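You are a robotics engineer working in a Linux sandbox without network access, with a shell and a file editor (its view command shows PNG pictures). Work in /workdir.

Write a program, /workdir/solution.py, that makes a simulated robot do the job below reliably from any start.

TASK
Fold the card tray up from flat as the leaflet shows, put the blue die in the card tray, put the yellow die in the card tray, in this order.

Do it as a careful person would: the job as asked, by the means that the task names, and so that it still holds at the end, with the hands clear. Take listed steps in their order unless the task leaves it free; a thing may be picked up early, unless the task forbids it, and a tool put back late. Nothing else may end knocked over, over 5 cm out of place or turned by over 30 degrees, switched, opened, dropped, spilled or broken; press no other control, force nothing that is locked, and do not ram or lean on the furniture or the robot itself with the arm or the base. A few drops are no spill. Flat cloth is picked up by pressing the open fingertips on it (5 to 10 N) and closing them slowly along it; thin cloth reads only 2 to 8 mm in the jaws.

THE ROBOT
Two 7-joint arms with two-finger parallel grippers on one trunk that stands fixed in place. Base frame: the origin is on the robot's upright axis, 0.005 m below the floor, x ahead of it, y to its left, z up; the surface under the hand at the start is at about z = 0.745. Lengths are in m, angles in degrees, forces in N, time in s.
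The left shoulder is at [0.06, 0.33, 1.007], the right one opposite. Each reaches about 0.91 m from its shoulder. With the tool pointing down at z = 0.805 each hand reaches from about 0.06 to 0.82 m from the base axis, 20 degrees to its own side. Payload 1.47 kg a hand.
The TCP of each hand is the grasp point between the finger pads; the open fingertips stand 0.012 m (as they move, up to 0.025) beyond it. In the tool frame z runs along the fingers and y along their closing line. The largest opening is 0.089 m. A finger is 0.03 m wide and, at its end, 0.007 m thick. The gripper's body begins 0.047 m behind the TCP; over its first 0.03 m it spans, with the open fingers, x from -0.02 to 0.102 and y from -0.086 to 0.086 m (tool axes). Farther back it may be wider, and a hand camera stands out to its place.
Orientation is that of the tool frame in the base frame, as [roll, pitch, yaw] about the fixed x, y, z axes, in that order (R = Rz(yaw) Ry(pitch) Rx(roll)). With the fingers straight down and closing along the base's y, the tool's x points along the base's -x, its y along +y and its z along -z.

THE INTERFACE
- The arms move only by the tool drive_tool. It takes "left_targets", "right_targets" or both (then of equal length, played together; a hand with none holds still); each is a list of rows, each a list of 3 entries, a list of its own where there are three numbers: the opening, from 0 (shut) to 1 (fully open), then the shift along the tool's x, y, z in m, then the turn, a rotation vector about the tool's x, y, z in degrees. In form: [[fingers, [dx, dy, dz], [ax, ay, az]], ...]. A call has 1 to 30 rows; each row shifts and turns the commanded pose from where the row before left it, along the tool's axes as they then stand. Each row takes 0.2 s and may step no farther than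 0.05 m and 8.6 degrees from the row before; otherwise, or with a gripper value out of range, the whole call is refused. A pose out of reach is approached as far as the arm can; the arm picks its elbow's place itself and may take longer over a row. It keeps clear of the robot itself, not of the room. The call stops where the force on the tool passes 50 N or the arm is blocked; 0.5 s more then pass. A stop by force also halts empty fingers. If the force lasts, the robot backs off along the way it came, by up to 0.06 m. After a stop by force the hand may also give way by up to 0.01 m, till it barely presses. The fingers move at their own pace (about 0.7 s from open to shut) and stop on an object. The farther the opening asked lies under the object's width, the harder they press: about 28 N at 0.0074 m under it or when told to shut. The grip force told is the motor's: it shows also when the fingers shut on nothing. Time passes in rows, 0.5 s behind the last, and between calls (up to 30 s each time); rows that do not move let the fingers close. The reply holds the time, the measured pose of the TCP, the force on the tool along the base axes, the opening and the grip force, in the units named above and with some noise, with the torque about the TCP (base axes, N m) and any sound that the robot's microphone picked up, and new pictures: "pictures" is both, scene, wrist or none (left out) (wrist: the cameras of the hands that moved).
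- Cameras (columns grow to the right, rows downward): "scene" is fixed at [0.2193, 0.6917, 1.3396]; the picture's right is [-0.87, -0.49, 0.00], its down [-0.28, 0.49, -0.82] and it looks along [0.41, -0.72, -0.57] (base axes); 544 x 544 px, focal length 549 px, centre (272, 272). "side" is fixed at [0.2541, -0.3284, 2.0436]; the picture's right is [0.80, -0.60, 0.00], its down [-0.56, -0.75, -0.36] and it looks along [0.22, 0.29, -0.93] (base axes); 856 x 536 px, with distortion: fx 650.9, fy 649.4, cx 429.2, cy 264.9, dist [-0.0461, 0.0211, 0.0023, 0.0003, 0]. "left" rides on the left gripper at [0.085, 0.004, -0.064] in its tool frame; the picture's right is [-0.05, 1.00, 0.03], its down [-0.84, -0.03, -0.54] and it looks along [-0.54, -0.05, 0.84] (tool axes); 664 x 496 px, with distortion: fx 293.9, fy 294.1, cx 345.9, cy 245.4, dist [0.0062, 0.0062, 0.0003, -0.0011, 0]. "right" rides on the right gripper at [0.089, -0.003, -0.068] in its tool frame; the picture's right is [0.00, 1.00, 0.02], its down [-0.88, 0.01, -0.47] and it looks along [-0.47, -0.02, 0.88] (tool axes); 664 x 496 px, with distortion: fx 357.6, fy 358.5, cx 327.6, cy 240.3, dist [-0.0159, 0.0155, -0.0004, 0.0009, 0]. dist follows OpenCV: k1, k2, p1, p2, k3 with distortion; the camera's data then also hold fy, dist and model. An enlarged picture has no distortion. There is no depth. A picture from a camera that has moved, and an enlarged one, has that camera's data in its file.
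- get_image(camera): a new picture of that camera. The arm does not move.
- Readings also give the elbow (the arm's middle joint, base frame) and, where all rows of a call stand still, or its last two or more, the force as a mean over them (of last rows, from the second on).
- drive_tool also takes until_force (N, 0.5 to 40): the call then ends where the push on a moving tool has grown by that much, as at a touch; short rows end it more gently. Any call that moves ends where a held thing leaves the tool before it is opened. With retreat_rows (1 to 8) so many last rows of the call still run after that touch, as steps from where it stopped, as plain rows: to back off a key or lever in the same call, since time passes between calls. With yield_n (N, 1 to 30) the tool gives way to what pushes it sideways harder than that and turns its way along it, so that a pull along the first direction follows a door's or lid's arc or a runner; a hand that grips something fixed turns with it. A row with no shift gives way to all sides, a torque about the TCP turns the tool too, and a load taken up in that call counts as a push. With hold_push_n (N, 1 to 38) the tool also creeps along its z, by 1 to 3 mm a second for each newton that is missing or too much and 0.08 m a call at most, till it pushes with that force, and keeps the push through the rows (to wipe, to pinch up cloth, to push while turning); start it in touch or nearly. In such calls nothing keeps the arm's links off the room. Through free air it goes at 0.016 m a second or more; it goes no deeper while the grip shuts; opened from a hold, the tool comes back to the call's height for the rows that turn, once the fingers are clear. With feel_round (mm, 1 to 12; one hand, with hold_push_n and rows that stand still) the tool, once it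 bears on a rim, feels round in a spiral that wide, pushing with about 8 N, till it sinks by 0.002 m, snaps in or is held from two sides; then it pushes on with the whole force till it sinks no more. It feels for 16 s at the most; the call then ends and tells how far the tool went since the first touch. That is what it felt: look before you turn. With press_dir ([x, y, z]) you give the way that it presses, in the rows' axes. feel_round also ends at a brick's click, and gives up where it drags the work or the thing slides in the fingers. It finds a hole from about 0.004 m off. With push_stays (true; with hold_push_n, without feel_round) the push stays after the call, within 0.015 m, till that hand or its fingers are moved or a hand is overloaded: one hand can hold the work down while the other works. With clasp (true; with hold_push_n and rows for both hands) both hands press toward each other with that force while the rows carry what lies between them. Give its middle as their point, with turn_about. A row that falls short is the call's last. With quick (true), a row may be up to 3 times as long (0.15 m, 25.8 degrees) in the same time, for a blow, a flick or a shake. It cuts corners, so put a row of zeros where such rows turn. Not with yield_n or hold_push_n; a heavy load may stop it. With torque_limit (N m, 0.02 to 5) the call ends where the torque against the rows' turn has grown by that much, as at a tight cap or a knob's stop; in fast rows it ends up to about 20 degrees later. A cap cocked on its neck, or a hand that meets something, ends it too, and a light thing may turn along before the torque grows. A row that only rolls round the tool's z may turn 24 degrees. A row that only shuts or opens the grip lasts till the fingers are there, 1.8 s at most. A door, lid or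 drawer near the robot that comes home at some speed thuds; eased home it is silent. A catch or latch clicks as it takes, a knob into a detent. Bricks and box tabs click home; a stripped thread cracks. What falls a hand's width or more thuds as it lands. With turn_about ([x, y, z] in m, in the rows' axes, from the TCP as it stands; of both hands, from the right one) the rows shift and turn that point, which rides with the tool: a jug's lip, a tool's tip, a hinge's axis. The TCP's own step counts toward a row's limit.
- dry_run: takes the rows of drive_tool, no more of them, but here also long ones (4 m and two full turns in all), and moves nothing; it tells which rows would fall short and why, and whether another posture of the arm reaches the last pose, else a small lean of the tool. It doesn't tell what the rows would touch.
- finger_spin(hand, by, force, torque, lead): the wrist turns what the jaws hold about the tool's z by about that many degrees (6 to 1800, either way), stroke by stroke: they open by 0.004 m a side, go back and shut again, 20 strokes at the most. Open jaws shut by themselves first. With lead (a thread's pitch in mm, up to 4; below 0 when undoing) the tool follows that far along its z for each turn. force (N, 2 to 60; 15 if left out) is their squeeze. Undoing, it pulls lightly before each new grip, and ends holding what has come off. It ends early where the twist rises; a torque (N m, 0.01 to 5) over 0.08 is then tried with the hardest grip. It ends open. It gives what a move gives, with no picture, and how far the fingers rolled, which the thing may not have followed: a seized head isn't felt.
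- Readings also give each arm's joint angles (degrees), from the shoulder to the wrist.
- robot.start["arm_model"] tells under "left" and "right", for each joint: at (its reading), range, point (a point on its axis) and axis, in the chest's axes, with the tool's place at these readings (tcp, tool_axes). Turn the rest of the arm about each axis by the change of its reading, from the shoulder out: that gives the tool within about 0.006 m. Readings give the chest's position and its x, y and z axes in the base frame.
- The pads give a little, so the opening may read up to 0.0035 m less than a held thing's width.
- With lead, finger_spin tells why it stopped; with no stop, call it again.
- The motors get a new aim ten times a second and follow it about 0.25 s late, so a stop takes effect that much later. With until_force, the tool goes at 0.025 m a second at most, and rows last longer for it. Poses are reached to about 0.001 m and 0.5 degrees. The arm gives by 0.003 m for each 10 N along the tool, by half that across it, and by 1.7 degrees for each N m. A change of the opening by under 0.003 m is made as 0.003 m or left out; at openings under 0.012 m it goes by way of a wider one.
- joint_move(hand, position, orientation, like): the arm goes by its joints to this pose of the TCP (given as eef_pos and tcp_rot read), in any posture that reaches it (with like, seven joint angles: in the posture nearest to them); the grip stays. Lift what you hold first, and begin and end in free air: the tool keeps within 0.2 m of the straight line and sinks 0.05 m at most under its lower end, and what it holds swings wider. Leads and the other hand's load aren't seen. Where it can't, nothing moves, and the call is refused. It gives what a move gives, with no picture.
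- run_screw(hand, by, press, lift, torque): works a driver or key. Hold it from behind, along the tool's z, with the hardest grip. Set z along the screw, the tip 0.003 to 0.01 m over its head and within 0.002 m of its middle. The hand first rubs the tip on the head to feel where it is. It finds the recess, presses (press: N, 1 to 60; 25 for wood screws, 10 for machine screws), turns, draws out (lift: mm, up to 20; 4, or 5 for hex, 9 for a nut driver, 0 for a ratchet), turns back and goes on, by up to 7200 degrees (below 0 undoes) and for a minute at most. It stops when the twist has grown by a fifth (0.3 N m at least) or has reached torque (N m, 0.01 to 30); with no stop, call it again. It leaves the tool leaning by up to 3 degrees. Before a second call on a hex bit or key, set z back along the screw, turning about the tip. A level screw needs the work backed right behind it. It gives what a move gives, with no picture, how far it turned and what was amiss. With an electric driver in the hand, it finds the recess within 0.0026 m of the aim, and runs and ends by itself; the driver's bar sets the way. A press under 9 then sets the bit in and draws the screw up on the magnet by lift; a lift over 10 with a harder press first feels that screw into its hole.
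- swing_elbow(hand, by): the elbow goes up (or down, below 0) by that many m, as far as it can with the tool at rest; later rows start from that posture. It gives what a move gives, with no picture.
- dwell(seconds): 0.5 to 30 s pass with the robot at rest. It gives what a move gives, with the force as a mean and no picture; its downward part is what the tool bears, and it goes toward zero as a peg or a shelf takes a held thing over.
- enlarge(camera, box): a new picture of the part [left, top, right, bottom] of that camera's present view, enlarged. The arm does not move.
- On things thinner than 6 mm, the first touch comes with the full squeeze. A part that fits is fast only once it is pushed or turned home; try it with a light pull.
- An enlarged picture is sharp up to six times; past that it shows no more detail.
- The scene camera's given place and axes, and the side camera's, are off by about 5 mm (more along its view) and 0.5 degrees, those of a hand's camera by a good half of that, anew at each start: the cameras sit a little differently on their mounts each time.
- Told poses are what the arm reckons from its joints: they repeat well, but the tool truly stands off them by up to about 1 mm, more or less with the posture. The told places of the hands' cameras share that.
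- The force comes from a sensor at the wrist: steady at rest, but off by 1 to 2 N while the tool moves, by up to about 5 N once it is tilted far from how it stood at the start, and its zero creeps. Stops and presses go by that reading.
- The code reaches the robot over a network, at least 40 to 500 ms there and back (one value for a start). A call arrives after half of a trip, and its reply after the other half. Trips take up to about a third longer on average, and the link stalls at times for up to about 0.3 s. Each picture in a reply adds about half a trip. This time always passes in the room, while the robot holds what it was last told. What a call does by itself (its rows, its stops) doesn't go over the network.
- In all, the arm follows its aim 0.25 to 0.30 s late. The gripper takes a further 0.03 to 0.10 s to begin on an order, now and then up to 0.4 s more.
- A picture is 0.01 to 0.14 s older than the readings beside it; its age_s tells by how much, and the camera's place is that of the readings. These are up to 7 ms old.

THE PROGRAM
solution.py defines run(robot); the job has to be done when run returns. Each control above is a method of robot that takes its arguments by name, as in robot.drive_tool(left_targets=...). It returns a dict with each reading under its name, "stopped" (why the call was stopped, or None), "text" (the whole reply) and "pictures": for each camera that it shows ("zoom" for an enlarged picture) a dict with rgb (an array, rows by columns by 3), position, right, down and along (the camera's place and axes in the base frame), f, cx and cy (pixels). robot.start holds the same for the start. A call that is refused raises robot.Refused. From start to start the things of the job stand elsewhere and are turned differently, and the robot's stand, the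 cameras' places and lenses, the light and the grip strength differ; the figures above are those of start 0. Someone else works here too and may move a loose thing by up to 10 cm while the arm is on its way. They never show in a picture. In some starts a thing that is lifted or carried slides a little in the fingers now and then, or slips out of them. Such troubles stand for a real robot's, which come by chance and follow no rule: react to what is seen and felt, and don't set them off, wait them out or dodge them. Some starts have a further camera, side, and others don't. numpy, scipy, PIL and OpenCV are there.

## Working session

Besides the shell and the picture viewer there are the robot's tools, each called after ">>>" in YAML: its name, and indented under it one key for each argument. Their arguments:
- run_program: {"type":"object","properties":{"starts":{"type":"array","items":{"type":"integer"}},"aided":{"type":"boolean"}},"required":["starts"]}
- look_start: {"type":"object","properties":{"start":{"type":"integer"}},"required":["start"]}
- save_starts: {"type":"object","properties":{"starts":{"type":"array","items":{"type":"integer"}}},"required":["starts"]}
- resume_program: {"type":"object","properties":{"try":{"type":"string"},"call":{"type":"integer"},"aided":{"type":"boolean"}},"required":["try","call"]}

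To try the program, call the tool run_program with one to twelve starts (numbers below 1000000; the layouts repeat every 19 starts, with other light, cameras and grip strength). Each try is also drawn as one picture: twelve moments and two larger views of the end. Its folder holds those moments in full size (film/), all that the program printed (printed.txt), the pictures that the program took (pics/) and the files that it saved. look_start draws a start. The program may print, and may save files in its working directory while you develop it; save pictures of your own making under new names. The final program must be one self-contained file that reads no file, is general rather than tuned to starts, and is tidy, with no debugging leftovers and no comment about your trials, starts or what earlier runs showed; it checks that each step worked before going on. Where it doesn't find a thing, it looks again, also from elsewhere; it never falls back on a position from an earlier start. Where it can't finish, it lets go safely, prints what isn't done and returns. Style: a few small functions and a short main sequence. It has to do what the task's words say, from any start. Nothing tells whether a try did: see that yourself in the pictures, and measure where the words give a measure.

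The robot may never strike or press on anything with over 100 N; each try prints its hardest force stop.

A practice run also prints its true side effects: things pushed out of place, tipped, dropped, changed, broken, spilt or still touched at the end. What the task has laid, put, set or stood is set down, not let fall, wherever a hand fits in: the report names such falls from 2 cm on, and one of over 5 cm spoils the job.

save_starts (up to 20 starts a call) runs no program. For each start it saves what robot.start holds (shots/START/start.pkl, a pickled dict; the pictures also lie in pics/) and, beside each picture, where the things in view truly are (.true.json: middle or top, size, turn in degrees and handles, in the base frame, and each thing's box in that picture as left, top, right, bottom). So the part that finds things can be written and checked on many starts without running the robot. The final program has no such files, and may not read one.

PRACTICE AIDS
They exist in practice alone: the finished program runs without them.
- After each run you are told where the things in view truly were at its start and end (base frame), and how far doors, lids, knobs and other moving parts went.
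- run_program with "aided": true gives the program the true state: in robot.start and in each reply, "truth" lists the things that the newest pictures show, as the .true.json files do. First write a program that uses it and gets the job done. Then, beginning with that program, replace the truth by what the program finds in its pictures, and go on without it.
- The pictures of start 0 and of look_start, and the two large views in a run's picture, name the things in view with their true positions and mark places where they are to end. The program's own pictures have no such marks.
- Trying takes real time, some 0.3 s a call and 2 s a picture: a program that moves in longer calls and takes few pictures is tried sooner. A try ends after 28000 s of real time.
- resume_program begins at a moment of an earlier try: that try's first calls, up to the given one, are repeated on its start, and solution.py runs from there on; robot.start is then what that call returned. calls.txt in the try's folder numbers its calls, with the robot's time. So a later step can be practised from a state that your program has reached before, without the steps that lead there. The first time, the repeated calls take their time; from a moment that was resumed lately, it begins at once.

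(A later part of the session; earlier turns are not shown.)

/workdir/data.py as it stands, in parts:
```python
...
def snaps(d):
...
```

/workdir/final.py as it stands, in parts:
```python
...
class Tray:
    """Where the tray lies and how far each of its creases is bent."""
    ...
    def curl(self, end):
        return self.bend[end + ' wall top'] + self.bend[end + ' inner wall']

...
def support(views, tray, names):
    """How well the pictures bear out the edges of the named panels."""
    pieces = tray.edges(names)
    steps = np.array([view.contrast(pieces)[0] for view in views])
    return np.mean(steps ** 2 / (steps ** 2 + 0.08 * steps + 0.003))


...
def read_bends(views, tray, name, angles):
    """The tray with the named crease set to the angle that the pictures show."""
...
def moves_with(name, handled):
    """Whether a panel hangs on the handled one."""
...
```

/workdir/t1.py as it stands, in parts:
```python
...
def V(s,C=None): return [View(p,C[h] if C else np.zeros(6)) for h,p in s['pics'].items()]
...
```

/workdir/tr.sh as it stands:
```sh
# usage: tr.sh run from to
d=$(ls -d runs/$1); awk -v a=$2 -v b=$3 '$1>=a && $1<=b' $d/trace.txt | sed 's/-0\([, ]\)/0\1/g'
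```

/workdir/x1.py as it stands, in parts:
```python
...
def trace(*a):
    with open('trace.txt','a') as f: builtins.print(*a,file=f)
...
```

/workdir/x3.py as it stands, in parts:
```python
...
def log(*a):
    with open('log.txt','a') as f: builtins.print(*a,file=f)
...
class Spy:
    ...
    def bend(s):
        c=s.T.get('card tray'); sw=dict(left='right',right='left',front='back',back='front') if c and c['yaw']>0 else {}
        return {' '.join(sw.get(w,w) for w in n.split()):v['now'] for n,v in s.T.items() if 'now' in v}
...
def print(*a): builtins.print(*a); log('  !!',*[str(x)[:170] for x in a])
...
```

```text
truly, at the end (base frame, m): card tray middle [0.438, 0.017, 0.735], turned 88.0 degrees; blue die middle [0.44, 0.038, 0.748], turned 17.0 degrees; card tray inside top [0.434, 0.017, 0.736], turned 88.0 degrees; yellow die middle [0.44, -0.037, 0.749], turned 164.0 degrees; card tray left wall top middle [0.434, -0.078, 0.788], turned to 92.6 degrees (shut 90.0, open 0.0); card tray right wall top middle [0.441, 0.112, 0.788], turned to 93.5 degrees (shut 90.0, open 0.0); card tray left outer wall middle [0.434, -0.082, 0.762], turned to 89.5 degrees (shut 90.0, open 0.0); card tray left inner wall middle [0.434, -0.075, 0.762], turned to 86.7 degrees (shut 90.0, open 0.0); card tray left front ear middle [0.469, -0.079, 0.761], turned to 89.5 degrees (shut 90.0, open 0.0); card tray left back ear middle [0.4, -0.077, 0.761], turned to 89.5 degrees (shut 90.0, open 0.0); card tray right outer wall middle [0.441, 0.115, 0.762], turned to 89.5 degrees (shut 90.0, open 0.0); card tray right inner wall middle [0.441, 0.108, 0.762], turned to 85.7 degrees (shut 90.0, open 0.0); card tray right back ear middle [0.406, 0.113, 0.761], turned to 89.5 degrees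 (shut 90.0, open 0.0); card tray right front ear middle [0.475, 0.111, 0.761], turned to 89.5 degrees (shut 90.0, open 0.0); card tray front wall middle [0.499, 0.015, 0.762], turned to 89.4 degrees (shut 90.0, open 0.0); card tray back wall middle [0.376, 0.019, 0.762], turned to 89.4 degrees (shut 90.0, open 0.0)
truly, parts that move: card tray right back ear turns from 90 (shut) to 0 (open) degrees: 0 at the start, -37.5 to 150.3 on the way, 89.5 at the end; card tray left inner wall turns from 90 (shut) to 0 (open) degrees: 0 at the start, 0 to 108.5 on the way, 86.7 at the end; card tray left wall top turns from 90 (shut) to 0 (open) degrees: 0 at the start, 0 to 98.5 on the way, 92.6 at the end; card tray left front ear turns from 90 (shut) to 0 (open) degrees: 0 at the start, -28 to 143.1 on the way, 89.5 at the end; card tray left outer wall turns from 90 (shut) to 0 (open) degrees: 0 at the start, 0 to 90.6 on the way, 89.5 at the end; card tray back wall turns from 90 (shut) to 0 (open) degrees: 0 at the start, 0 to 148.9 on the way, 89.4 at the end; card tray right outer wall turns from 90 (shut) to 0 (open) degrees: 0 at the start, 0 to 90.8 on the way, 89.5 at the end; card tray right wall top turns from 90 (shut) to 0 (open) degrees: 0 at the start, 0 to 99.6 on the way, 93.5 at the end
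Done: the tray is folded and both dice lie in it.

start 6340: the program ran to its end; ended at 1057 s after 536 calls; force stops 3, the hardest at 53 N; side effects: none; picture: runs/040_start6340/film.png
truly, at the start (base frame, m): card tray middle [0.387, 0.001, 0.734], turned -46.0 degrees; blue die middle [0.354, 0.245, 0.746], turned -77.0 degrees; card tray inside top [0.39, 0.004, 0.736], turned -46.0 degrees; yellow die middle [0.4, -0.372, 0.745], turned -51.0 degrees; card tray back wall middle [0.451, 0.062, 0.734], turned to 0.0 degrees (shut 90.0, open 0.0); card tray left back ear middle [0.366, 0.149, 0.734], turned to 0.0 degrees (shut 90.0, open 0.0); card tray left outer wall middle [0.301, 0.091, 0.734], turned to 0.0 degrees (shut 90.0, open 0.0); card tray left wall top middle [0.28, 0.113, 0.734], turned to 0.0 degrees (shut 90.0, open 0.0); card tray right back ear middle [0.534, -0.027, 0.734], turned to 0.0 degrees (shut 90.0, open 0.0); card tray left inner wall middle [0.26, 0.134, 0.734], turned to 0.0 degrees (shut 90.0, open 0.0); card tray leaflet middle [0.703, 0.03, 0.866], turned -69.0 degrees; card tray right front ear middle [0.409, -0.147, 0.734], turned to 0.0 degrees (shut 90.0, open 0.0); card tray right outer wall middle [0.474, -0.089, 0.734], turned to 0.0 degrees (shut 90.0, open 0.0); card tray front wall middle [0.324, -0.06, 0.734], turned to 0.0 degrees (shut 90.0, open 0.0); card tray left front ear middle [0.24, 0.029, 0.734], turned to 0.0 degrees (shut 90.0, open 0.0); card tray right wall top middle [0.494, -0.111, 0.734], turned to 0.0 degrees (shut 90.0, open 0.0)
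truly, at the end (base frame, m): card tray middle [0.385, -0.034, 0.734], turned -91.0 degrees; blue die middle [0.386, -0.012, 0.749], turned -166.0 degrees; card tray inside top [0.389, -0.034, 0.736], turned -91.0 degrees; yellow die middle [0.384, -0.088, 0.747], turned -50.0 degrees; card tray right wall top middle [0.383, -0.129, 0.787], turned to 93.0 degrees (shut 90.0, open 0.0); card tray left wall top middle [0.387, 0.101, 0.777], turned to 28.5 degrees (shut 90.0, open 0.0); card tray left inner wall middle [0.387, 0.078, 0.791], turned to 79.7 degrees (shut 90.0, open 0.0); card tray right outer wall middle [0.383, -0.132, 0.761], turned to 89.5 degrees (shut 90.0, open 0.0); card tray right inner wall middle [0.383, -0.125, 0.761], turned to 86.2 degrees (shut 90.0, open 0.0); card tray right back ear middle [0.418, -0.13, 0.761], turned to 89.5 degrees (shut 90.0, open 0.0); card tray right front ear middle [0.347, -0.128, 0.761], turned to 89.5 degrees (shut 90.0, open 0.0); card tray left outer wall middle [0.387, 0.082, 0.754], turned to 47.7 degrees (shut 90.0, open 0.0); card tray left front ear middle [0.351, 0.064, 0.761], turned to 84.7 degrees (shut 90.0, open 0.0); card tray left back ear middle [0.422, 0.063, 0.761], turned to 84.9 degrees (shut 90.0, open 0.0); card tray back wall middle [0.447, -0.035, 0.761], turned to 87.9 degrees (shut 90.0, open 0.0); card tray front wall middle [0.322, -0.032, 0.761], turned to 87.8 degrees (shut 90.0, open 0.0)
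truly, parts that move: card tray back wall turns from 90 (shut) to 0 (open) degrees: 0 at the start, 0 to 146.9 on the way, 87.9 at the end; card tray left back ear turns from 90 (shut) to 0 (open) degrees: 0 at the start, -28.4 to 146.1 on the way, 84.9 at the end; card tray left outer wall turns from 90 (shut) to 0 (open) degrees: 0 at the start, 0 to 90.6 on the way, 47.7 at the end; card tray left wall top turns from 90 (shut) to 0 (open) degrees: 0 at the start, -1.1 to 56.8 on the way, 28.5 at the end; card tray right back ear turns from 90 (shut) to 0 (open) degrees: 0 at the start, -28.4 to 145.1 on the way, 89.5 at the end; card tray left inner wall turns from 90 (shut) to 0 (open) degrees: 0 at the start, 0 to 134.6 on the way, 79.7 at the end; card tray right front ear turns from 90 (shut) to 0 (open) degrees: 0 at the start, -44.4 to 146.8 on the way, 89.5 at the end; card tray right outer wall turns from 90 (shut) to 0 (open) degrees: 0 at the start, 0 to 90.6 on the way, 89.5 at the end
drag_blank was broken off: stopped in row 22 (left hand): the force on the tool passed its limit at 50 N (the readings are from after the stop); the commanded pose is now the measured one
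roll_end was broken off: the inner wall did not come down
Done: the tray is folded and both dice lie in it.

start 7618: the program ran to its end; ended at 826 s after 418 calls; force stops 1, the hardest at 50 N; side effects: none; picture: runs/040_start7618/film.png
truly, at the start (base frame, m): card tray middle [0.421, -0.037, 0.74], turned 74.0 degrees; blue die middle [0.414, 0.205, 0.751], turned 90.0 degrees; card tray inside top [0.417, -0.036, 0.742], turned 74.0 degrees; yellow die middle [0.457, -0.357, 0.75], turned -97.0 degrees; card tray left front ear middle [0.471, -0.178, 0.74], turned to 0.0 degrees (shut 90.0, open 0.0); card tray leaflet middle [0.698, -0.126, 0.871], turned -80.0 degrees; card tray left wall top middle [0.379, -0.186, 0.74], turned to 0.0 degrees (shut 90.0, open 0.0); card tray left inner wall middle [0.371, -0.214, 0.74], turned to 0.0 degrees (shut 90.0, open 0.0); card tray left outer wall middle [0.387, -0.157, 0.74], turned to 0.0 degrees (shut 90.0, open 0.0); card tray front wall middle [0.506, -0.061, 0.74], turned to 0.0 degrees (shut 90.0, open 0.0); card tray right inner wall middle [0.471, 0.14, 0.74], turned to 0.0 degrees (shut 90.0, open 0.0); card tray right wall top middle [0.463, 0.112, 0.74], turned to 0.0 degrees (shut 90.0, open 0.0); card tray right outer wall middle [0.455, 0.083, 0.74], turned to 0.0 degrees (shut 90.0, open 0.0); card tray right back ear middle [0.371, 0.104, 0.74], turned to 0.0 degrees (shut 90.0, open 0.0); card tray left back ear middle [0.304, -0.131, 0.74], turned to 0.0 degrees (shut 90.0, open 0.0); card tray right front ear middle [0.538, 0.057, 0.74], turned to 0.0 degrees (shut 90.0, open 0.0)
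truly, at the end (base frame, m): card tray middle [0.406, -0.046, 0.74], turned 89.0 degrees; blue die middle [0.405, -0.025, 0.754], turned 6.0 degrees; card tray inside top [0.402, -0.046, 0.742], turned 89.0 degrees; yellow die middle [0.405, -0.102, 0.753], turned -97.0 degrees; card tray left wall top middle [0.403, -0.141, 0.793], turned to 93.1 degrees (shut 90.0, open 0.0); card tray left outer wall middle [0.403, -0.145, 0.767], turned to 89.5 degrees (shut 90.0, open 0.0); card tray left inner wall middle [0.403, -0.137, 0.767], turned to 86.1 degrees (shut 90.0, open 0.0); card tray right wall top middle [0.408, 0.049, 0.793], turned to 93.3 degrees (shut 90.0, open 0.0); card tray left front ear middle [0.438, -0.142, 0.766], turned to 89.5 degrees (shut 90.0, open 0.0); card tray left back ear middle [0.369, -0.14, 0.766], turned to 89.5 degrees (shut 90.0, open 0.0); card tray right outer wall middle [0.408, 0.053, 0.767], turned to 89.5 degrees (shut 90.0, open 0.0); card tray right inner wall middle [0.408, 0.045, 0.767], turned to 85.9 degrees (shut 90.0, open 0.0); card tray right back ear middle [0.373, 0.05, 0.766], turned to 89.5 degrees (shut 90.0, open 0.0); card tray right front ear middle [0.443, 0.048, 0.766], turned to 89.5 degrees (shut 90.0, open 0.0); card tray front wall middle [0.467, -0.047, 0.767], turned to 89.4 degrees (shut 90.0, open 0.0); card tray back wall middle [0.344, -0.045, 0.767], turned to 89.4 degrees (shut 90.0, open 0.0)
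truly, parts that move: card tray left front ear turns from 90 (shut) to 0 (open) degrees: 0 at the start, -28.5 to 147.5 on the way, 89.5 at the end; card tray left wall top turns from 90 (shut) to 0 (open) degrees: 0 at the start, 0 to 99.3 on the way, 93.1 at the end; card tray left inner wall turns from 90 (shut) to 0 (open) degrees: 0 at the start, 0 to 107.6 on the way, 86.1 at the end; card tray left outer wall turns from 90 (shut) to 0 (open) degrees: 0 at the start, 0 to 90.6 on the way, 89.5 at the end; card tray front wall turns from 90 (shut) to 0 (open) degrees: 0 at the start, 0 to 146.9 on the way, 89.4 at the end; card tray right inner wall turns from 90 (shut) to 0 (open) degrees: 0 at the start, 0 to 108.9 on the way, 85.9 at the end; card tray right wall top turns from 90 (shut) to 0 (open) degrees: 0 at the start, 0 to 98.7 on the way, 93.3 at the end; card tray right outer wall turns from 90 (shut) to 0 (open) degrees: 0 at the start, 0 to 90.6 on the way, 89.5 at the end
drag_blank was broken off: stopped in row 16 (right hand): the force on the tool passed its limit at 50 N (the readings are from after the stop); the commanded pose is now the measured one
carry_die was broken off: the blue die slipped out
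Done: the tray is folded and both dice lie in it.

start 8932: the program ran to its end; ended at 819 s after 403 calls; force stops 0; side effects: none; picture: runs/040_start8932/film.png
truly, at the start (base frame, m): card tray middle [0.43, -0.056, 0.736], turned -79.0 degrees; blue die middle [0.403, 0.184, 0.746], turned -61.0 degrees; card tray inside top [0.434, -0.056, 0.738], turned -79.0 degrees; yellow die middle [0.468, -0.42, 0.746], turned -54.0 degrees; card tray right inner wall middle [0.466, -0.237, 0.736], turned to 0.0 degrees (shut 90.0, open 0.0); card tray left outer wall middle [0.406, 0.066, 0.736], turned to 0.0 degrees (shut 90.0, open 0.0); card tray left wall top middle [0.401, 0.096, 0.736], turned to 0.0 degrees (shut 90.0, open 0.0); card tray left front ear middle [0.322, 0.047, 0.736], turned to 0.0 degrees (shut 90.0, open 0.0); card tray left inner wall middle [0.395, 0.124, 0.736], turned to 0.0 degrees (shut 90.0, open 0.0); card tray right wall top middle [0.46, -0.208, 0.736], turned to 0.0 degrees (shut 90.0, open 0.0); card tray left back ear middle [0.492, 0.08, 0.736], turned to 0.0 degrees (shut 90.0, open 0.0); card tray right outer wall middle [0.454, -0.179, 0.736], turned to 0.0 degrees (shut 90.0, open 0.0); card tray front wall middle [0.344, -0.073, 0.736], turned to 0.0 degrees (shut 90.0, open 0.0); card tray right front ear middle [0.369, -0.193, 0.736], turned to 0.0 degrees (shut 90.0, open 0.0); card tray back wall middle [0.517, -0.039, 0.736], turned to 0.0 degrees (shut 90.0, open 0.0); card tray right back ear middle [0.539, -0.16, 0.736], turned to 0.0 degrees (shut 90.0, open 0.0)
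truly, at the end (base frame, m): card tray middle [0.402, -0.068, 0.736], turned -91.0 degrees; blue die middle [0.403, -0.046, 0.749], turned -144.0 degrees; card tray inside top [0.406, -0.068, 0.738], turned -91.0 degrees; yellow die middle [0.402, -0.122, 0.749], turned -53.0 degrees; card tray right wall top middle [0.399, -0.163, 0.789], turned to 93.5 degrees (shut 90.0, open 0.0); card tray right outer wall middle [0.399, -0.166, 0.763], turned to 89.5 degrees (shut 90.0, open 0.0); card tray right inner wall middle [0.399, -0.159, 0.763], turned to 85.7 degrees (shut 90.0, open 0.0); card tray left wall top middle [0.404, 0.027, 0.789], turned to 93.0 degrees (shut 90.0, open 0.0); card tray right back ear middle [0.434, -0.164, 0.762], turned to 89.5 degrees (shut 90.0, open 0.0); card tray right front ear middle [0.365, -0.162, 0.762], turned to 89.5 degrees (shut 90.0, open 0.0); card tray left outer wall middle [0.404, 0.031, 0.763], turned to 89.5 degrees (shut 90.0, open 0.0); card tray left inner wall middle [0.404, 0.023, 0.763], turned to 86.2 degrees (shut 90.0, open 0.0); card tray left front ear middle [0.369, 0.028, 0.762], turned to 89.5 degrees (shut 90.0, open 0.0); card tray left back ear middle [0.438, 0.026, 0.762], turned to 89.5 degrees (shut 90.0, open 0.0); card tray back wall middle [0.463, -0.069, 0.763], turned to 89.4 degrees (shut 90.0, open 0.0); card tray front wall middle [0.34, -0.066, 0.763], turned to 89.4 degrees (shut 90.0, open 0.0)
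truly, parts that move: card tray right inner wall turns from 90 (shut) to 0 (open) degrees: 0 at the start, 0 to 109.1 on the way, 85.7 at the end; card tray left outer wall turns from 90 (shut) to 0 (open) degrees: 0 at the start, 0 to 90.6 on the way, 89.5 at the end; card tray left wall top turns from 90 (shut) to 0 (open) degrees: 0 at the start, 0 to 99.3 on the way, 93 at the end; card tray left front ear turns from 90 (shut) to 0 (open) degrees: 0 at the start, -45 to 148.9 on the way, 89.5 at the end; card tray left inner wall turns from 90 (shut) to 0 (open) degrees: 0 at the start, 0 to 109 on the way, 86.2 at the end; card tray right wall top turns from 90 (shut) to 0 (open) degrees: 0 at the start, 0 to 99.4 on the way, 93.5 at the end; card tray left back ear turns from 90 (shut) to 0 (open) degrees: 0 at the start, -27.9 to 146.2 on the way, 89.5 at the end; card tray right outer wall turns from 90 (shut) to 0 (open) degrees: 0 at the start, 0 to 90.5 on the way, 89.5 at the end
carry_die was broken off: the blue die slipped out
Done: the tray is folded and both dice lie in it.

start 10561: the program ran to its end; ended at 882 s after 403 calls; force stops 0; side effects: none; picture: runs/040_start10561/film.png
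truly, at the start (base frame, m): card tray middle [0.634, -0.039, 0.736], turned -70.0 degrees; blue die middle [0.71, 0.342, 0.747], turned 121.0 degrees; card tray inside top [0.638, -0.038, 0.738], turned -70.0 degrees; yellow die middle [0.638, -0.297, 0.746], turned -105.0 degrees; card tray right front ear middle [0.593, -0.183, 0.736], turned to 0.0 degrees (shut 90.0, open 0.0); card tray front wall middle [0.551, -0.069, 0.736], turned to 0.0 degrees (shut 90.0, open 0.0); card tray right outer wall middle [0.676, -0.157, 0.736], turned to 0.0 degrees (shut 90.0, open 0.0); card tray right wall top middle [0.686, -0.185, 0.736], turned to 0.0 degrees (shut 90.0, open 0.0); card tray right inner wall middle [0.696, -0.213, 0.736], turned to 0.0 degrees (shut 90.0, open 0.0); card tray left front ear middle [0.511, 0.047, 0.736], turned to 0.0 degrees (shut 90.0, open 0.0)
truly, at the end (base frame, m): card tray middle [0.567, -0.007, 0.736], turned -93.0 degrees; blue die middle [0.568, 0.014, 0.75], turned 31.0 degrees; card tray inside top [0.571, -0.007, 0.738], turned -93.0 degrees; yellow die middle [0.564, -0.061, 0.749], turned -106.0 degrees; card tray right wall top middle [0.561, -0.102, 0.789], turned to 92.6 degrees (shut 90.0, open 0.0); card tray right outer wall middle [0.561, -0.105, 0.763], turned to 89.5 degrees (shut 90.0, open 0.0); card tray right inner wall middle [0.562, -0.098, 0.763], turned to 86.6 degrees (shut 90.0, open 0.0); card tray right back ear middle [0.596, -0.104, 0.762], turned to 89.5 degrees (shut 90.0, open 0.0); card tray left wall top middle [0.572, 0.088, 0.789], turned to 93.1 degrees (shut 90.0, open 0.0); card tray right front ear middle [0.527, -0.1, 0.762], turned to 89.5 degrees (shut 90.0, open 0.0); card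 tray left outer wall middle [0.572, 0.092, 0.763], turned to 89.5 degrees (shut 90.0, open 0.0); card tray left front ear middle [0.537, 0.09, 0.762], turned to 89.5 degrees (shut 90.0, open 0.0); card tray left inner wall middle [0.572, 0.085, 0.763], turned to 86.2 degrees (shut 90.0, open 0.0); card tray left back ear middle [0.607, 0.086, 0.762], turned to 89.5 degrees (shut 90.0, open 0.0); card tray back wall middle [0.628, -0.01, 0.763], turned to 89.4 degrees (shut 90.0, open 0.0); card tray front wall middle [0.505, -0.003, 0.763], turned to 89.4 degrees (shut 90.0, open 0.0)
truly, parts that move: card tray right front ear turns from 90 (shut) to 0 (open) degrees: 0 at the start, -21.8 to 149.9 on the way, 89.5 at the end; card tray front wall turns from 90 (shut) to 0 (open) degrees: 0 at the start, 0 to 143.9 on the way, 89.4 at the end; card tray right outer wall turns from 90 (shut) to 0 (open) degrees: 0 at the start, 0 to 90.5 on the way, 89.5 at the end; card tray right wall top turns from 90 (shut) to 0 (open) degrees: 0 at the start, 0 to 98.8 on the way, 92.6 at the end; card tray right inner wall turns from 90 (shut) to 0 (open) degrees: 0 at the start, 0 to 109.7 on the way, 86.6 at the end; card tray left front ear turns from 90 (shut) to 0 (open) degrees: 0 at the start, -21.8 to 152.3 on the way, 89.5 at the end; card tray left inner wall turns from 90 (shut) to 0 (open) degrees: 0 at the start, 0 to 109.8 on the way, 86.2 at the end; card tray left wall top turns from 90 (shut) to 0 (open) degrees: 0 at the start, 0 to 99.3 on the way, 93.1 at the end
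Done: the tray is folded and both dice lie in it.

start 12174: the program ran to its end; ended at 828 s after 385 calls; force stops 0; side effects: none; picture: runs/040_start12174/film.png
truly, at the start (base frame, m): card tray middle [0.648, 0.002, 0.745], turned -88.0 degrees; blue die middle [0.6, 0.364, 0.756], turned 179.0 degrees; card tray inside top [0.652, 0.002, 0.747], turned -88.0 degrees; yellow die middle [0.634, -0.266, 0.755], turned 178.0 degrees; card tray left front ear middle [0.557, 0.122, 0.745], turned to 0.0 degrees (shut 90.0, open 0.0); card tray right front ear middle [0.564, -0.122, 0.745], turned to 0.0 degrees (shut 90.0, open 0.0); card tray front wall middle [0.559, 0.0, 0.745], turned to 0.0 degrees (shut 90.0, open 0.0); card tray left wall top middle [0.643, 0.157, 0.745], turned to 0.0 degrees (shut 90.0, open 0.0); card tray left inner wall middle [0.642, 0.187, 0.745], turned to 0.0 degrees (shut 90.0, open 0.0); card tray left outer wall middle [0.644, 0.127, 0.745], turned to 0.0 degrees (shut 90.0, open 0.0); card tray right outer wall middle [0.651, -0.123, 0.745], turned to 0.0 degrees (shut 90.0, open 0.0); card tray right wall top middle [0.652, -0.152, 0.745], turned to 0.0 degrees (shut 90.0, open 0.0); card tray right inner wall middle [0.653, -0.182, 0.745], turned to 0.0 degrees (shut 90.0, open 0.0); card tray left back ear middle [0.731, 0.127, 0.745], turned to 0.0 degrees (shut 90.0, open 0.0); card tray right back ear middle [0.738, -0.117, 0.745], turned to 0.0 degrees (shut 90.0, open 0.0); card tray back wall middle [0.736, 0.005, 0.745], turned to 0.0 degrees (shut 90.0, open 0.0)
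truly, at the end (base frame, m): card tray middle [0.562, 0.021, 0.745], turned -93.0 degrees; blue die middle [0.564, 0.042, 0.759], turned 89.0 degrees; card tray inside top [0.566, 0.021, 0.747], turned -93.0 degrees; yellow die middle [0.56, -0.034, 0.758], turned 178.0 degrees; card tray right wall top middle [0.557, -0.074, 0.798], turned to 92.6 degrees (shut 90.0, open 0.0); card tray right outer wall middle [0.557, -0.078, 0.772], turned to 89.5 degrees (shut 90.0, open 0.0); card tray right inner wall middle [0.557, -0.071, 0.772], turned to 86.6 degrees (shut 90.0, open 0.0); card tray left wall top middle [0.566, 0.116, 0.798], turned to 92.6 degrees (shut 90.0, open 0.0); card tray right front ear middle [0.522, -0.073, 0.771], turned to 89.5 degrees (shut 90.0, open 0.0); card tray right back ear middle [0.591, -0.076, 0.771], turned to 89.5 degrees (shut 90.0, open 0.0); card tray left outer wall middle [0.566, 0.119, 0.772], turned to 89.5 degrees (shut 90.0, open 0.0); card tray left front ear middle [0.532, 0.117, 0.771], turned to 89.5 degrees (shut 90.0, open 0.0); card tray left inner wall middle [0.566, 0.112, 0.772], turned to 86.7 degrees (shut 90.0, open 0.0); card tray left back ear middle [0.601, 0.114, 0.771], turned to 89.5 degrees (shut 90.0, open 0.0); card tray front wall middle [0.5, 0.024, 0.772], turned to 89.4 degrees (shut 90.0, open 0.0); card tray back wall middle [0.623, 0.018, 0.772], turned to 89.4 degrees (shut 90.0, open 0.0)
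truly, parts that move: card tray left front ear turns from 90 (shut) to 0 (open) degrees: 0 at the start, -28.5 to 149.6 on the way, 89.5 at the end; card tray right front ear turns from 90 (shut) to 0 (open) degrees: 0 at the start, -28.5 to 152.4 on the way, 89.5 at the end; card tray front wall turns from 90 (shut) to 0 (open) degrees: 0 at the start, 0 to 146.9 on the way, 89.4 at the end; card tray left wall top turns from 90 (shut) to 0 (open) degrees: 0 at the start, 0 to 98.6 on the way, 92.6 at the end; card tray left inner wall turns from 90 (shut) to 0 (open) degrees: 0 at the start, 0 to 109.6 on the way, 86.7 at the end; card tray left outer wall turns from 90 (shut) to 0 (open) degrees: 0 at the start, 0 to 91.1 on the way, 89.5 at the end; card tray right outer wall turns from 90 (shut) to 0 (open) degrees: 0 at the start, 0 to 90.5 on the way, 89.5 at the end; card tray right wall top turns from 90 (shut) to 0 (open) degrees: 0 at the start, 0 to 99.3 on the way, 92.6 at the end
Done: the tray is folded and both dice lie in it.

start 14768: the program ran to its end; ended at 906 s after 417 calls; force stops 0; side effects: none; picture: runs/040_start14768/film.png
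truly, at the start (base frame, m): card tray middle [0.592, -0.093, 0.748], turned -65.0 degrees; blue die middle [0.589, 0.297, 0.759], turned 173.0 degrees; card tray inside top [0.596, -0.092, 0.75], turned -65.0 degrees; yellow die middle [0.539, -0.302, 0.758], turned -123.0 degrees; card tray right front ear middle [0.564, -0.241, 0.748], turned to 0.0 degrees (shut 90.0, open 0.0); card tray front wall middle [0.512, -0.13, 0.748], turned to 0.0 degrees (shut 90.0, open 0.0); card tray left front ear middle [0.462, -0.019, 0.748], turned to 0.0 degrees (shut 90.0, open 0.0); card tray left inner wall middle [0.515, 0.074, 0.748], turned to 0.0 degrees (shut 90.0, open 0.0); card tray left wall top middle [0.528, 0.047, 0.748], turned to 0.0 degrees (shut 90.0, open 0.0); card tray right outer wall middle [0.644, -0.207, 0.748], turned to 0.0 degrees (shut 90.0, open 0.0); card tray right wall top middle [0.657, -0.234, 0.748], turned to 0.0 degrees (shut 90.0, open 0.0); card tray right inner wall middle [0.669, -0.261, 0.748], turned to 0.0 degrees (shut 90.0, open 0.0); card tray left outer wall middle [0.54, 0.02, 0.748], turned to 0.0 degrees (shut 90.0, open 0.0); thick washer middle [0.672, -0.407, 0.758], turned -112.0 degrees; card tray left back ear middle [0.62, 0.054, 0.748], turned to 0.0 degrees (shut 90.0, open 0.0); roller pin middle [0.726, -0.429, 0.774], turned -112.0 degrees
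truly, at the end (base frame, m): card tray middle [0.499, -0.01, 0.748], turned -92.0 degrees; blue die middle [0.5, 0.011, 0.762], turned 83.0 degrees; card tray inside top [0.503, -0.01, 0.75], turned -92.0 degrees; yellow die middle [0.498, -0.064, 0.761], turned -123.0 degrees; card tray right wall top middle [0.497, -0.106, 0.801], turned to 92.8 degrees (shut 90.0, open 0.0); card tray right outer wall middle [0.497, -0.109, 0.775], turned to 89.5 degrees (shut 90.0, open 0.0); card tray right inner wall middle [0.497, -0.102, 0.775], turned to 86.4 degrees (shut 90.0, open 0.0); card tray left wall top middle [0.502, 0.085, 0.801], turned to 93.2 degrees (shut 90.0, open 0.0); card tray right back ear middle [0.531, -0.106, 0.774], turned to 89.5 degrees (shut 90.0, open 0.0); card tray left outer wall middle [0.502, 0.088, 0.775], turned to 89.5 degrees (shut 90.0, open 0.0); card tray left inner wall middle [0.502, 0.081, 0.775], turned to 86.1 degrees (shut 90.0, open 0.0); card tray left front ear middle [0.467, 0.086, 0.774], turned to 89.5 degrees (shut 90.0, open 0.0); card tray left back ear middle [0.537, 0.084, 0.774], turned to 89.5 degrees (shut 90.0, open 0.0); card tray back wall middle [0.561, -0.012, 0.775], turned to 89.4 degrees (shut 90.0, open 0.0); card tray front wall middle [0.438, -0.009, 0.775], turned to 89.4 degrees (shut 90.0, open 0.0); card tray leaflet middle [0.859, -0.122, 0.88], turned -103.0 degrees
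truly, parts that move: card tray right front ear turns from 90 (shut) to 0 (open) degrees: 0 at the start, -42.4 to 150.2 on the way, 89.5 at the end; card tray front wall turns from 90 (shut) to 0 (open) degrees: 0 at the start, 0 to 150.1 on the way, 89.4 at the end; card tray left front ear turns from 90 (shut) to 0 (open) degrees: 0 at the start, -42.4 to 150.4 on the way, 89.5 at the end; card tray left inner wall turns from 90 (shut) to 0 (open) degrees: 0 at the start, 0 to 109.5 on the way, 86.1 at the end; card tray left wall top turns from 90 (shut) to 0 (open) degrees: 0 at the start, 0 to 98.7 on the way, 93.2 at the end; card tray right outer wall turns from 90 (shut) to 0 (open) degrees: 0 at the start, 0 to 90.6 on the way, 89.5 at the end; card tray right wall top turns from 90 (shut) to 0 (open) degrees: 0 at the start, 0 to 99.9 on the way, 92.8 at the end; card tray right inner wall turns from 90 (shut) to 0 (open) degrees: 0 at the start, 0 to 108.7 on the way, 86.4 at the end
Done: the tray is folded and both dice lie in it.
```

```bash
cd /workdir; cut -c1-130 runs/040_start6340/log.txt; grep -n "passed its limit" runs/040_start6340/text.txt | cut -c1-110; for s in 2091 6340 7618; do echo $s; grep -m2 drag runs/040_start$s/log.txt | tail -1 | cut -c1-60; sed -n 1p runs/040_start$s/log.txt | cut -c1-30;  sh tr.sh 040_start$s 16 18 | cut -c1-120; done
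```

```text
11  386,1,44 s0.40 0 0 | 0 0 0 0 | 0 0 0 | 0 0 0
15  389,0,44 s0.52 0 0 | 0 0 0 0 | 0 0 0 | 0 0 0
z 732.7 edge [ -0.1  222.49] [353. 246.] [ 398. -371.] [ 1.8 -2.3  5.9 -0.3 -0.2  0.2] [ 2.8  0.   0.8 -0.1 -0.   0. ]
  !! drag_blank was broken off: stopped in row 22 (left hand): the force on the tool passed its limit at 50 N (the readings are fr
25 drag_blank [386. -35. 733.] 393,-28,12 s0.51 0 0 | 0 0 0 0 | 0 0 0 | 0 0 0
35 drag_blank [386. -35. 733.] 389,-34,3 s0.50 0 0 | 0 0 0 0 | 0 0 0 | 0 0 0
60 lift_wall front 391,-34,5 s0.51 41 0 | 0 0 0 0 | 0 0 0 | 0 0 0
77 bend_wall front 154 393,-34,4 s0.49 90 0 | 0 0 0 0 | 0 0 0 | 0 0 0
101 lift_wall back 391,-35,3 s0.49 90 39 | 0 0 0 0 | 0 0 0 | 0 0 0
118 bend_wall back 158 392,-35,3 s0.46 90 88 | 0 0 0 0 | 0 0 0 | 0 0 0
140 fold_ear left front 407,-53,0 s0.49 86 87 | 86 0 0 0 | 0 0 0 | 0 0 0
160 fold_ear left back 409,-53,0 s0.47 86 84 | 86 87 0 0 | 0 0 0 | 0 0 0
180 fold_ear right front 410,-52,0 s0.51 87 84 | 86 87 86 0 | 0 0 0 | 0 0 0
200 fold_ear right back 410,-53,0 s0.51 87 82 | 86 87 86 85 | 0 0 0 | 0 0 0
209 slide_tray [386. -42. 733.] 385,-42,-0 s0.50 91 82 | 86 87 86 85 | 0 0 0 | 0 0 0
240 lift_end left 388,-43,-0 s0.49 90 82 | 86 87 86 85 | 0 9 6 | 0 0 0
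271 lift_end left 390,-43,-0 s0.50 88 82 | 86 87 86 85 | 27 27 18 | 0 0 0
304 lift_end left 395,-41,-0 s0.52 87 82 | 86 87 86 85 | 27 30 20 | 0 0 0
336 lift_end left 397,-40,0 s0.51 86 82 | 86 87 86 85 | 27 33 22 | 0 0 0
345 slide_tray [386. -35. 733.] 385,-35,-0 s0.51 90 82 | 86 87 86 85 | 27 33 22 | 0 0 0
374 lift_end right 387,-34,-1 s0.50 89 82 | 86 87 86 85 | 27 33 22 | 48 0 0
390 bend_wall back 104 385,-35,-2 s0.52 89 88 | 86 87 86 85 | 27 33 22 | 48 0 0
  !! roll_end was broken off: the inner wall did not come down
425 roll_end left 387,-36,-2 s0.49 86 87 | 86 87 86 85 | 24 39 26 | 48 0 0
462 roll_end left 386,-33,-2 s0.47 86 86 | 86 87 86 85 | 90 88 92 | 48 0 0
500 roll_end right 385,-34,-1 s0.51 88 88 | 86 87 86 85 | 90 88 92 | 90 88 92
503 blue [354. 244.] [-37. 278.]
515 carry_die left blue [ 0 22] 0 385,-34,-1 s0.54 88 88 | 86 87 86 85 | 90 88 92 | 90 88 92
518 blue [386. -12.] [ 1. 22.]
521 yellow [ 401. -372.] [  23. -338.]
533 carry_die right yellow [  0. -55.] -90 386,-33,-1 s0.55 88 88 | 86 87 86 85 | 90 88 92 | 90 88 92
536 yellow [385. -88.] [  1. -55.]
  !! Done: the tray is folded and both dice lie in it.
379:stopped in row 22 (left hand): the force on the tool passed its limit at 50 N (the readings are from after
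2306:stopped in row 6 (left hand): the force on the tool passed its limit at 53 N (the readings are from after
2823:stopped in row 3 (right hand): the force on the tool passed its limit at 50 N (the readings are from afte
2091
25 drag_blank [415. -35. 733.] 418,-25,4 s0.40 0 0 | 0 0 0 0
11  404,65,37 s0.41 0 0 | 0 0 
16 t40 L 32,77,19 f 1,0,0 g0 e0,0,-1 R -33,-78,19 f 0,-1,0 g0 e0,0,-1 
17 t47 L 25,-38,11 f 1,1,2 g0 e-1,6,8 R -118,-127,9 f -1,-1,1 g0 e5,4,6 stopped in row 28 (left hand):
18 t48 L 26,-39,11 f 2,0,4 g16 e0,0,1 R -118,-127,9 f 0,-1,1 g0 e0,0,0 
6340
25 drag_blank [386. -35. 733.] 393,-28,12 s0.51 0 0 | 0 0 0 
11  386,1,44 s0.40 0 0 | 0 0 0
16 t43 L 32,77,21 f 0,1,-1 g0 e0,-1,1 R -32,-78,20 f 0,0,0 g0 e1,1,0 
17 t48 L 50,21,11 f -1,1,1 g0 e-9,8,8 R -91,-67,11 f -1,0,2 g0 e16,2,8 stopped in row 22 (left hand):
18 t49 L 50,21,11 f -1,0,2 g16 e0,0,0 R -91,-67,11 f 0,0,0 g0 e0,0,0 
7618
25 drag_blank [406. -46. 738.] 417,-40,-8 s0.57 0 0 | 0 0 0 
11  424,-39,-16 s0.39 0 0 | 0 
16 t39 L -32,78,20 f 0,-1,1 g0 e0,0,0 R 32,-76,21 f 0,-1,0 g0 e0,1,1 
17 t43 L -56,56,11 f -1,0,3 g0 e9,1,8 R 39,-77,11 f 0,-1,1 g0 e0,2,8 stopped in row 16 (right hand)
18 t45 L -56,56,11 f 1,-1,3 g16 e0,0,1 R 39,-77,11 f 0,-1,1 g0 e0,0,0 
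```

```bash
cd /workdir && f(){ sh tr.sh $1 $2 $3 | sed -E 's/ t[0-9]+//; s/ R [-0-9,]+ f [-0-9,]+ g[0-9]+ e[-0-9,]+//; s/stopped in row/S/'; }; f 040_start6340 213 232 | tr '\n' ';'; echo; echo; f 040_start6340 247 263 | tr '\n' ';'; echo; echo GOOD; grep lift_end runs/040_start2091/log.txt | cut -c1-30; n=$(grep -m1 'lift_end left' runs/040_start2091/log.txt | cut -d' ' -f1); f 040_start2091 $((n-25)) $((n-8)) | tr '\n' ';'; echo; echo ROLL; f 040_start6340 440 456 | tr '\n' ';'; echo; grep -A7 '^## 220 ' runs/040_start6340/text.txt | tail -1; grep -A7 "^## $((n-19)) " runs/040_start2091/text.txt | tail -1;  grep -h lift_end runs/03[57]_*/log.txt runs/040_*/log.txt | grep -v '!!' | awk -F'|' '{print ($1~/left/)?$3:$4}' | sort | uniq -c | tr '\n' ';'
```

```text
213 L -1,190,140 f 0,0,0 g35 e0,0,0 S 6 (right hand):;214 L -1,190,140 f 0,0,0 g35 e0,0,0 ;215 L -1,190,140 f 0,0,0 g35 e0,0,0 ;216 L -2,234,5 f 0,0,-1 g55 e-1,0,0 ;217 L -1,235,2 f 0,0,0 g55 e-1,1,6 S 6 (left hand): ;218 L 0,230,2 f 0,9,4 g56 e1,3,1 ;219 L 0,228,8 f 1,0,0 g55 e1,-1,0 ;220 L 1,230,9 f 0,10,0 g55 e0,5,-1 ;221 L 0,225,6 f 0,11,1 g56 e0,5,-1 ;222 L 1,218,14 f -3,15,4 g57 e1,7,1 ;223 L 1,212,24 f -4,12,6 g57 e1,5,2 ;224 L 1,203,35 f -1,6,3 g56 e1,2,2 ;225 L 1,193,47 f 0,3,1 g52 e1,0,1 ;226 L 0,182,59 f 0,-1,0 g55 e0,5,-9 S 3 (left hand): ;227 L -1,178,67 f -1,0,-1 g55 e0,0,0 ;228 L 0,159,66 f 0,0,0 g55 e0,0,0 ;229 L 0,134,63 f 0,0,0 g55 e0,-1,0 ;230 L 0,109,64 f 0,0,0 g55 e0,0,1 ;231 L 0,109,64 f 0,0,0 g55 e0,0,1 ;232 L -1,225,74 f 0,-1,0 g55 e-1,0,1 ;

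247 L 0,234,5 f 0,0,-1 g56 e1,-1,-1 ;248 L 0,233,2 f 0,0,0 g56 e1,-1,6 S 5 (left hand): ;249 L -1,228,2 f 0,2,4 g56 e0,1,1 ;250 L -1,227,2 f -1,3,4 g56 e0,1,1 ;251 L -1,225,7 f -1,1,0 g56 e-1,1,0 ;252 L 2,223,10 f 1,2,0 g56 e1,2,0 ;253 L 0,221,7 f 0,0,0 g56 e0,1,0 ;254 L 0,212,13 f -1,0,-1 g56 e0,1,0 ;255 L 0,207,21 f -1,0,-1 g56 e0,1,-1 ;256 L 0,201,33 f -1,1,-1 g56 e0,1,-1 ;257 L 1,194,46 f 0,0,-1 g56 e1,1,0 ;258 L 1,178,68 f -1,0,-1 g56 e1,0,0 ;259 L 0,160,65 f 0,2,1 g56 e0,1,0 ;260 L 0,135,64 f -1,2,0 g56 e0,1,0 ;261 L 0,110,64 f -1,2,0 g56 e0,0,1 ;262 L 0,110,64 f -1,1,1 g56 e0,0,1 ;263 L 0,225,74 f 0,0,0 g56 e0,0,0 ;
GOOD
226 lift_end left 418,-35,-1 s
265 lift_end right 411,-9,-0 s
201 L -4,190,140 f 1,2,1 g36 e0,0,0 ;202 L -4,190,140 f 1,2,1 g36 e0,0,0 ;203 L -1,234,5 f 0,0,0 g55 e0,0,0 ;204 L 0,234,2 f 0,0,0 g55 e1,0,6 S 7 (left hand): ;205 L -1,229,2 f 1,6,3 g55 e0,2,1 ;206 L -2,229,7 f 0,5,0 g55 e-1,2,-1 ;207 L 1,228,10 f 0,5,0 g55 e0,2,-1 ;208 L 0,223,6 f 0,6,1 g55 e0,2,0 ;209 L -1,211,12 f 2,2,0 g55 e-1,0,0 ;210 L 0,207,22 f 2,3,0 g55 e0,0,0 ;211 L 0,201,33 f 2,4,1 g55 e0,1,0 ;212 L -1,193,46 f 2,3,0 g55 e-1,0,0 ;213 L 0,178,68 f 2,3,0 g55 e0,0,0 ;214 L 0,160,65 f 1,3,1 g55 e0,1,0 ;215 L 0,134,64 f 1,3,1 g55 e0,0,1 ;216 L 0,110,64 f 2,5,0 g55 e0,1,1 ;217 L 0,110,64 f 2,5,0 g55 e0,0,1 ;218 L -1,224,73 f 1,1,1 g55 e-1,0,0 ;
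ROLL
440 L -1,85,13 f 1,-6,-6 g32 e-1,-2,-1 ;441 L -1,87,13 f 1,-7,-8 g30 e-1,-2,-3 ;442 L -1,91,16 f 1,-6,-9 g24 e-1,-1,-2 ;443 L -1,93,18 f 1,-5,-8 g19 e-1,-1,-2 ;444 L 0,97,19 f 0,2,-10 g10 e0,1,-3 ;445 L -1,98,18 f 1,-11,-12 g11 e-1,-5,-2 ;446 L 2,101,22 f 1,-8,-3 g16 e1,-6,2 ;447 L 2,102,14 f 0,-5,3 g16 e2,-5,5 ;448 L 1,96,13 f 1,2,-1 g15 e1,1,-1 ;449 L 0,95,20 f -1,-2,-1 g32 e0,0,0 ;450 L 0,94,38 f 0,-1,0 g32 e0,0,0 ;451 L 0,96,110 f 0,0,-1 g32 e0,1,0 ;452 L 0,93,94 f 0,0,-1 g0 e0,0,-1 ;453 L 0,93,59 f 0,0,0 g0 e0,0,13 S 11 (left hand):;454 L 0,86,55 f -6,-5,24 g0 e0,-7,11 ;455 L 0,94,61 f 0,0,0 g0 e1,1,0 ;456 L 0,93,126 f 0,-1,-1 g0 e0,0,0 ;
left_joint angles: [6.9, 7.9, 16.0, 146.3, -3.5, 32.5, -67.1]
left_joint angles: [12.7, 11.8, 7.5, 140.1, -2.4, 34.1, -72.5]
      2  0 0 0 ;      1  0 9 6 ;      1  27 27 18 ;      1  27 30 20 ;      1  27 33 22 ;      1  45 3 2;      1  45 3 2 ;      1  45 6 4;      5  45 6 4 ;     21  48 0 0;     20  48 0 0 ;      1  48 0 0 TRUE 82 82 ;      2  48 0 0 TRUE 87 80 ;      1  48 0 0 TRUE 88 80 ;      1  48 0 0 TRUE 89 82 ;      1  48 3 2;      3  48 3 2 ;      1  48 3 2 TRUE 82 82 ;
```

```bash
cd /workdir && cat > t11.py <<'P'
import glob,re,sys,numpy as np
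R=[]
for d in sorted(sum((glob.glob('runs/%s_*'%p) for p in sys.argv[1:]),[])):
    T={int(l.split()[0]):l for l in open(d+'/trace.txt')}; prev=0
    for l in open(d+'/log.txt'):
        if not l[0].isdigit(): continue
        n=int(l.split()[0])
        if 'lift_end' in l and n-prev>20:
            h=l.split()[2]; s=1 if h=='left' else -1
            g=lambda k:[int(x) for x in re.search(h[0].upper()+r' [-0-9,]+ f ([-0-9,]+)',T[k]).group(1).split(',')]
            k0=next(k for k in range(prev+1,n) if '(%s hand'%h in T[k]); F=[s*(g(k)[1]-g(k0-1)[1]) for k in range(k0+1,n-14)]
            R.append((d[5:].replace('_start',':')+h[0],F,l.split('|')[2 if s>0 else 3].split()[:3]))
        prev=n
ok=np.array([F for _,F,r in R if len(F)==7 and int(r[0])>40]); print(len(R),len(ok),'min',ok.min(0),'med',np.median(ok,0),'max',ok.max(0))
for a,F,r in R:
    if int(r[0])<40 or len(F)!=7 or F[1]<3 or F[4]>5 or F[0]>7: print(a,*F,'->',*r,end=' | ')
P
python t11.py 035 037 040
```

```text
63 43 min [ 3  1  4  4 -1  0  1] med [4. 4. 6. 6. 1. 1. 2.] max [ 9  5  9 11  4  3  4]
035:0l 5 5 5 7 2 2 2 1 -> 48 0 0 | 035:1l 9 2 6 11 2 2 2 -> 48 0 0 | 035:13l 7 1 9 10 4 2 3 -> 45 6 4 | 035:5l 2 4 4 5 5 0 2 2 0 -> 48 0 0 | 035:7r 3 3 5 6 4 1 0 2 1 -> 48 0 0 | 037:139r 3 4 3 7 3 0 1 1 -> 45 6 4 | 037:181l 3 3 4 5 4 0 0 1 -> 48 0 0 | 037:201l 3 4 5 5 4 1 0 1 -> 48 0 0 | 037:263r 4 4 6 7 0 2 2 0 -> 48 0 0 | 037:283l 5 1 7 8 4 3 2 -> 48 0 0 | 037:303l 3 4 4 6 4 2 2 1 -> 48 0 0 | 037:306l 4 2 6 5 3 3 3 -> 48 0 0 | 040:1021r 4 4 6 7 0 2 2 1 -> 48 0 0 | 040:1463r 3 4 5 5 0 0 2 0 -> 48 0 0 | 040:14768r 3 4 4 4 4 1 0 1 0 -> 48 0 0 | 040:2091r 6 5 6 8 2 3 3 2 -> 48 0 0 | 040:2855l 4 4 4 7 0 1 0 0 -> 45 6 4 | 040:2855r 5 5 5 7 0 0 2 0 -> 48 0 0 | 040:3826l 3 5 3 6 5 2 2 2 -> 48 0 0 | 040:6340l 9 0 10 11 15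 12 6 3 -> 0 9 6 | 040:6340l 2 3 1 2 0 0 0 1 -> 27 27 18 | 040:6340l 2 2 2 1 1 1 1 1 1 -> 27 30 20 | 040:6340l 1 1 1 0 0 0 0 0 0 -> 27 33 22 | 040:6340r 4 4 7 5 2 1 3 1 -> 48 0 0 | 
```

```bash
cd /workdir && python - <<'P'
import glob,re,numpy as np
W={'front':[],'back':[]}; D=[]
for d in sorted(glob.glob('runs/03[57]_*')+glob.glob('runs/040_*')):
    T={int(l.split()[0]):l for l in open(d+'/trace.txt')}; prev=0; nd=0; Fz=[]
    g=lambda k,h:[int(x) for x in re.search(h+r' [-0-9,]+ f ([-0-9,]+)',T[k]).group(1).split(',')]
    for l in open(d+'/log.txt'):
        if not l[0].isdigit(): continue
        n=int(l.split()[0])
        if prev==0: x=l.split()[1].split(',')[0]
        if 'lift_wall' in l and n-prev>20:
            w=l.split()[2]; s=1 if w=='back' else -1
            k0=next(k for k in range(prev+1,n) if '(right hand' in T[k]); F=[s*(g(k,'R')[0]-g(k0-1,'R')[0]) for k in range(k0+1,n-12)]
            W[w].append([F[0],*F[-3:],int(l.split('|')[0].split()[-2 if s<0 else -1])])
        if 'drag' in l: Fz.append('%d/%d'%(g(prev+2,'L')[2],g(prev+2,'R')[2]))
        prev=n
    D.append((int(x),Fz))
for w in W: a=np.array(W[w]); print(w,len(a),a.min(0),np.median(a,0),a.max(0))
print(*['%d:%s'%(x,','.join(f)) for x,f in sorted(D)])
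P
sh tr.sh 040_start6340 119 132 | sed -E 's/ t[0-9]+//; s/ e[-0-9,]+//g; s/stopped in row/S/' | tr '\n' ';'
```

```text
front 30 [ 3  6  7  9 36] [ 9.  8.  9. 11. 39.] [13  9 10 12 42]
back 31 [ 6 -1 -1 -1  2] [ 9.  8.  8.  8. 41.] [13 13 10 10 44]
386:1/2,18/13 387:22/15,19/12 403:16/11 404:2/1 420:13/10,12/16 424:3/1,13/16 428:14/12 431:11/10 437:15/12 468:13/11 472:14/10,14/12 473:15/8 474:13/11 476:14/12,14/12 487:10/16 489:7/15 493:12/5 497:14/9,14/12 522:8/9 527:9/10,11/13 591:7/12,10/10 593:6/12,9/12 596:7/12,9/11 634:11/10,10/10 634:6/12,8/11 636:11/9,9/8 646:9/6 650:6/6 674:10/8,10/7 681:9/8,7/6
119 L 9,190,141 f 0,0,0 g35 R 0,-45,18 f 0,0,0 g14 ;120 L 9,190,141 f 0,0,0 g35 R 0,-46,11 f 0,0,0 g14 S 6 (right hand):;121 L 9,190,141 f 0,0,0 g35 R 1,-46,10 f -7,-4,28 g16 ;122 L 9,190,141 f 0,0,0 g35 R 1,-46,10 f -3,0,28 g15 ;123 L 9,190,141 f 0,0,0 g35 R 1,-46,10 f -1,0,30 g15 ;124 L -122,110,14 f 0,0,0 g2 R 0,-46,10 f 0,1,27 g15 ;125 L -66,135,13 f -1,0,0 g2 R 0,-46,10 f 0,1,27 g15 ;126 L -36,111,12 f -7,11,3 g0 R 2,-48,10 f -1,-3,30 g15 ;127 L -30,106,11 f 1,0,0 g2 R 2,-50,11 f 0,1,2 g14 S 3 (right hand):;128 L -31,107,11 f 0,0,0 g2 R 3,-51,10 f -9,-4,28 g16 ;129 L -27,79,13 f 2,5,2 g2 R 3,-51,10 f -9,-4,28 g16 ;130 L -27,79,13 f 2,4,2 g2 R 3,-51,10 f -9,-4,28 g16 ;131 L -45,118,90 f 0,0,-1 g2 R 3,-51,10 f -8,-4,28 g16 ;132 L -44,117,108 f 0,0,0 g2 R 3,-51,10 f -8,-4,28 g16 ;
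```

```bash
cd /workdir && cat > t12.py <<'P'
from t9 import *
def one(d):
    S={s['call']:s for s in snaps(d)}; out=[]
    for n,end in re.findall(r'(?m)^(\d+) roll_end (\w+)',open('runs/%s/log.txt'%d).read()):
        st=pickle.load(open('runs/%s/state%03d.pkl'%(d,int(n)),'rb')); t=Tray(st['origin'],st['yaw'],st['bend']); v=V(S[int(n)],{k:np.array(x) for k,x in st['corr'].items()})
        shut=t.curl(end)==180 and (d,n)!=('040_start6340','462'); name=end+' outer wall'; names={o for o in t.bend if moves_with(o,name)}
        o=read_bends(v,t,name,None); t.shut(end)
        out.append((shut,support(v,t,names),support(v,o,names),o.bend[name],o.curl(end)))
    return out
if __name__=='__main__':
    A=np.array(sum(Pool(6).map(one,[d[5:] for d in sorted(glob.glob('runs/03[57]_*')+glob.glob('runs/040_*'))]),[]))
    s=A[A[:,0]==1]; print(len(s),'shut',np.percentile(s[:,1],[0,10,50,100]).round(2),'open hyp',np.percentile(s[:,2],[0,50,90,100]).round(2),'ratio',np.sort(s[:,1]/s[:,2])[:5].round(2)); print(A[A[:,0]==0][:,1:].round(2).tolist())
P
python t12.py
```

```text
59 shut [0.17 0.25 0.35 0.55] open hyp [0.12 0.19 0.3  0.34] ratio [1.18 1.31 1.34 1.36 1.37]
[[0.27, 0.29, 51.0, 90.0], [0.25, 0.28, 54.0, 85.0], [0.38, 0.4, 48.0, 0.0], [0.36, 0.45, 51.0, 90.0], [0.16, 0.28, 54.0, 85.0], [0.18, 0.25, 51.0, 90.0], [0.14, 0.26, 57.0, 80.0], [0.16, 0.29, 51.0, 95.0], [0.24, 0.34, 24.0, 65.0], [0.13, 0.25, 51.0, 100.0]]
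```

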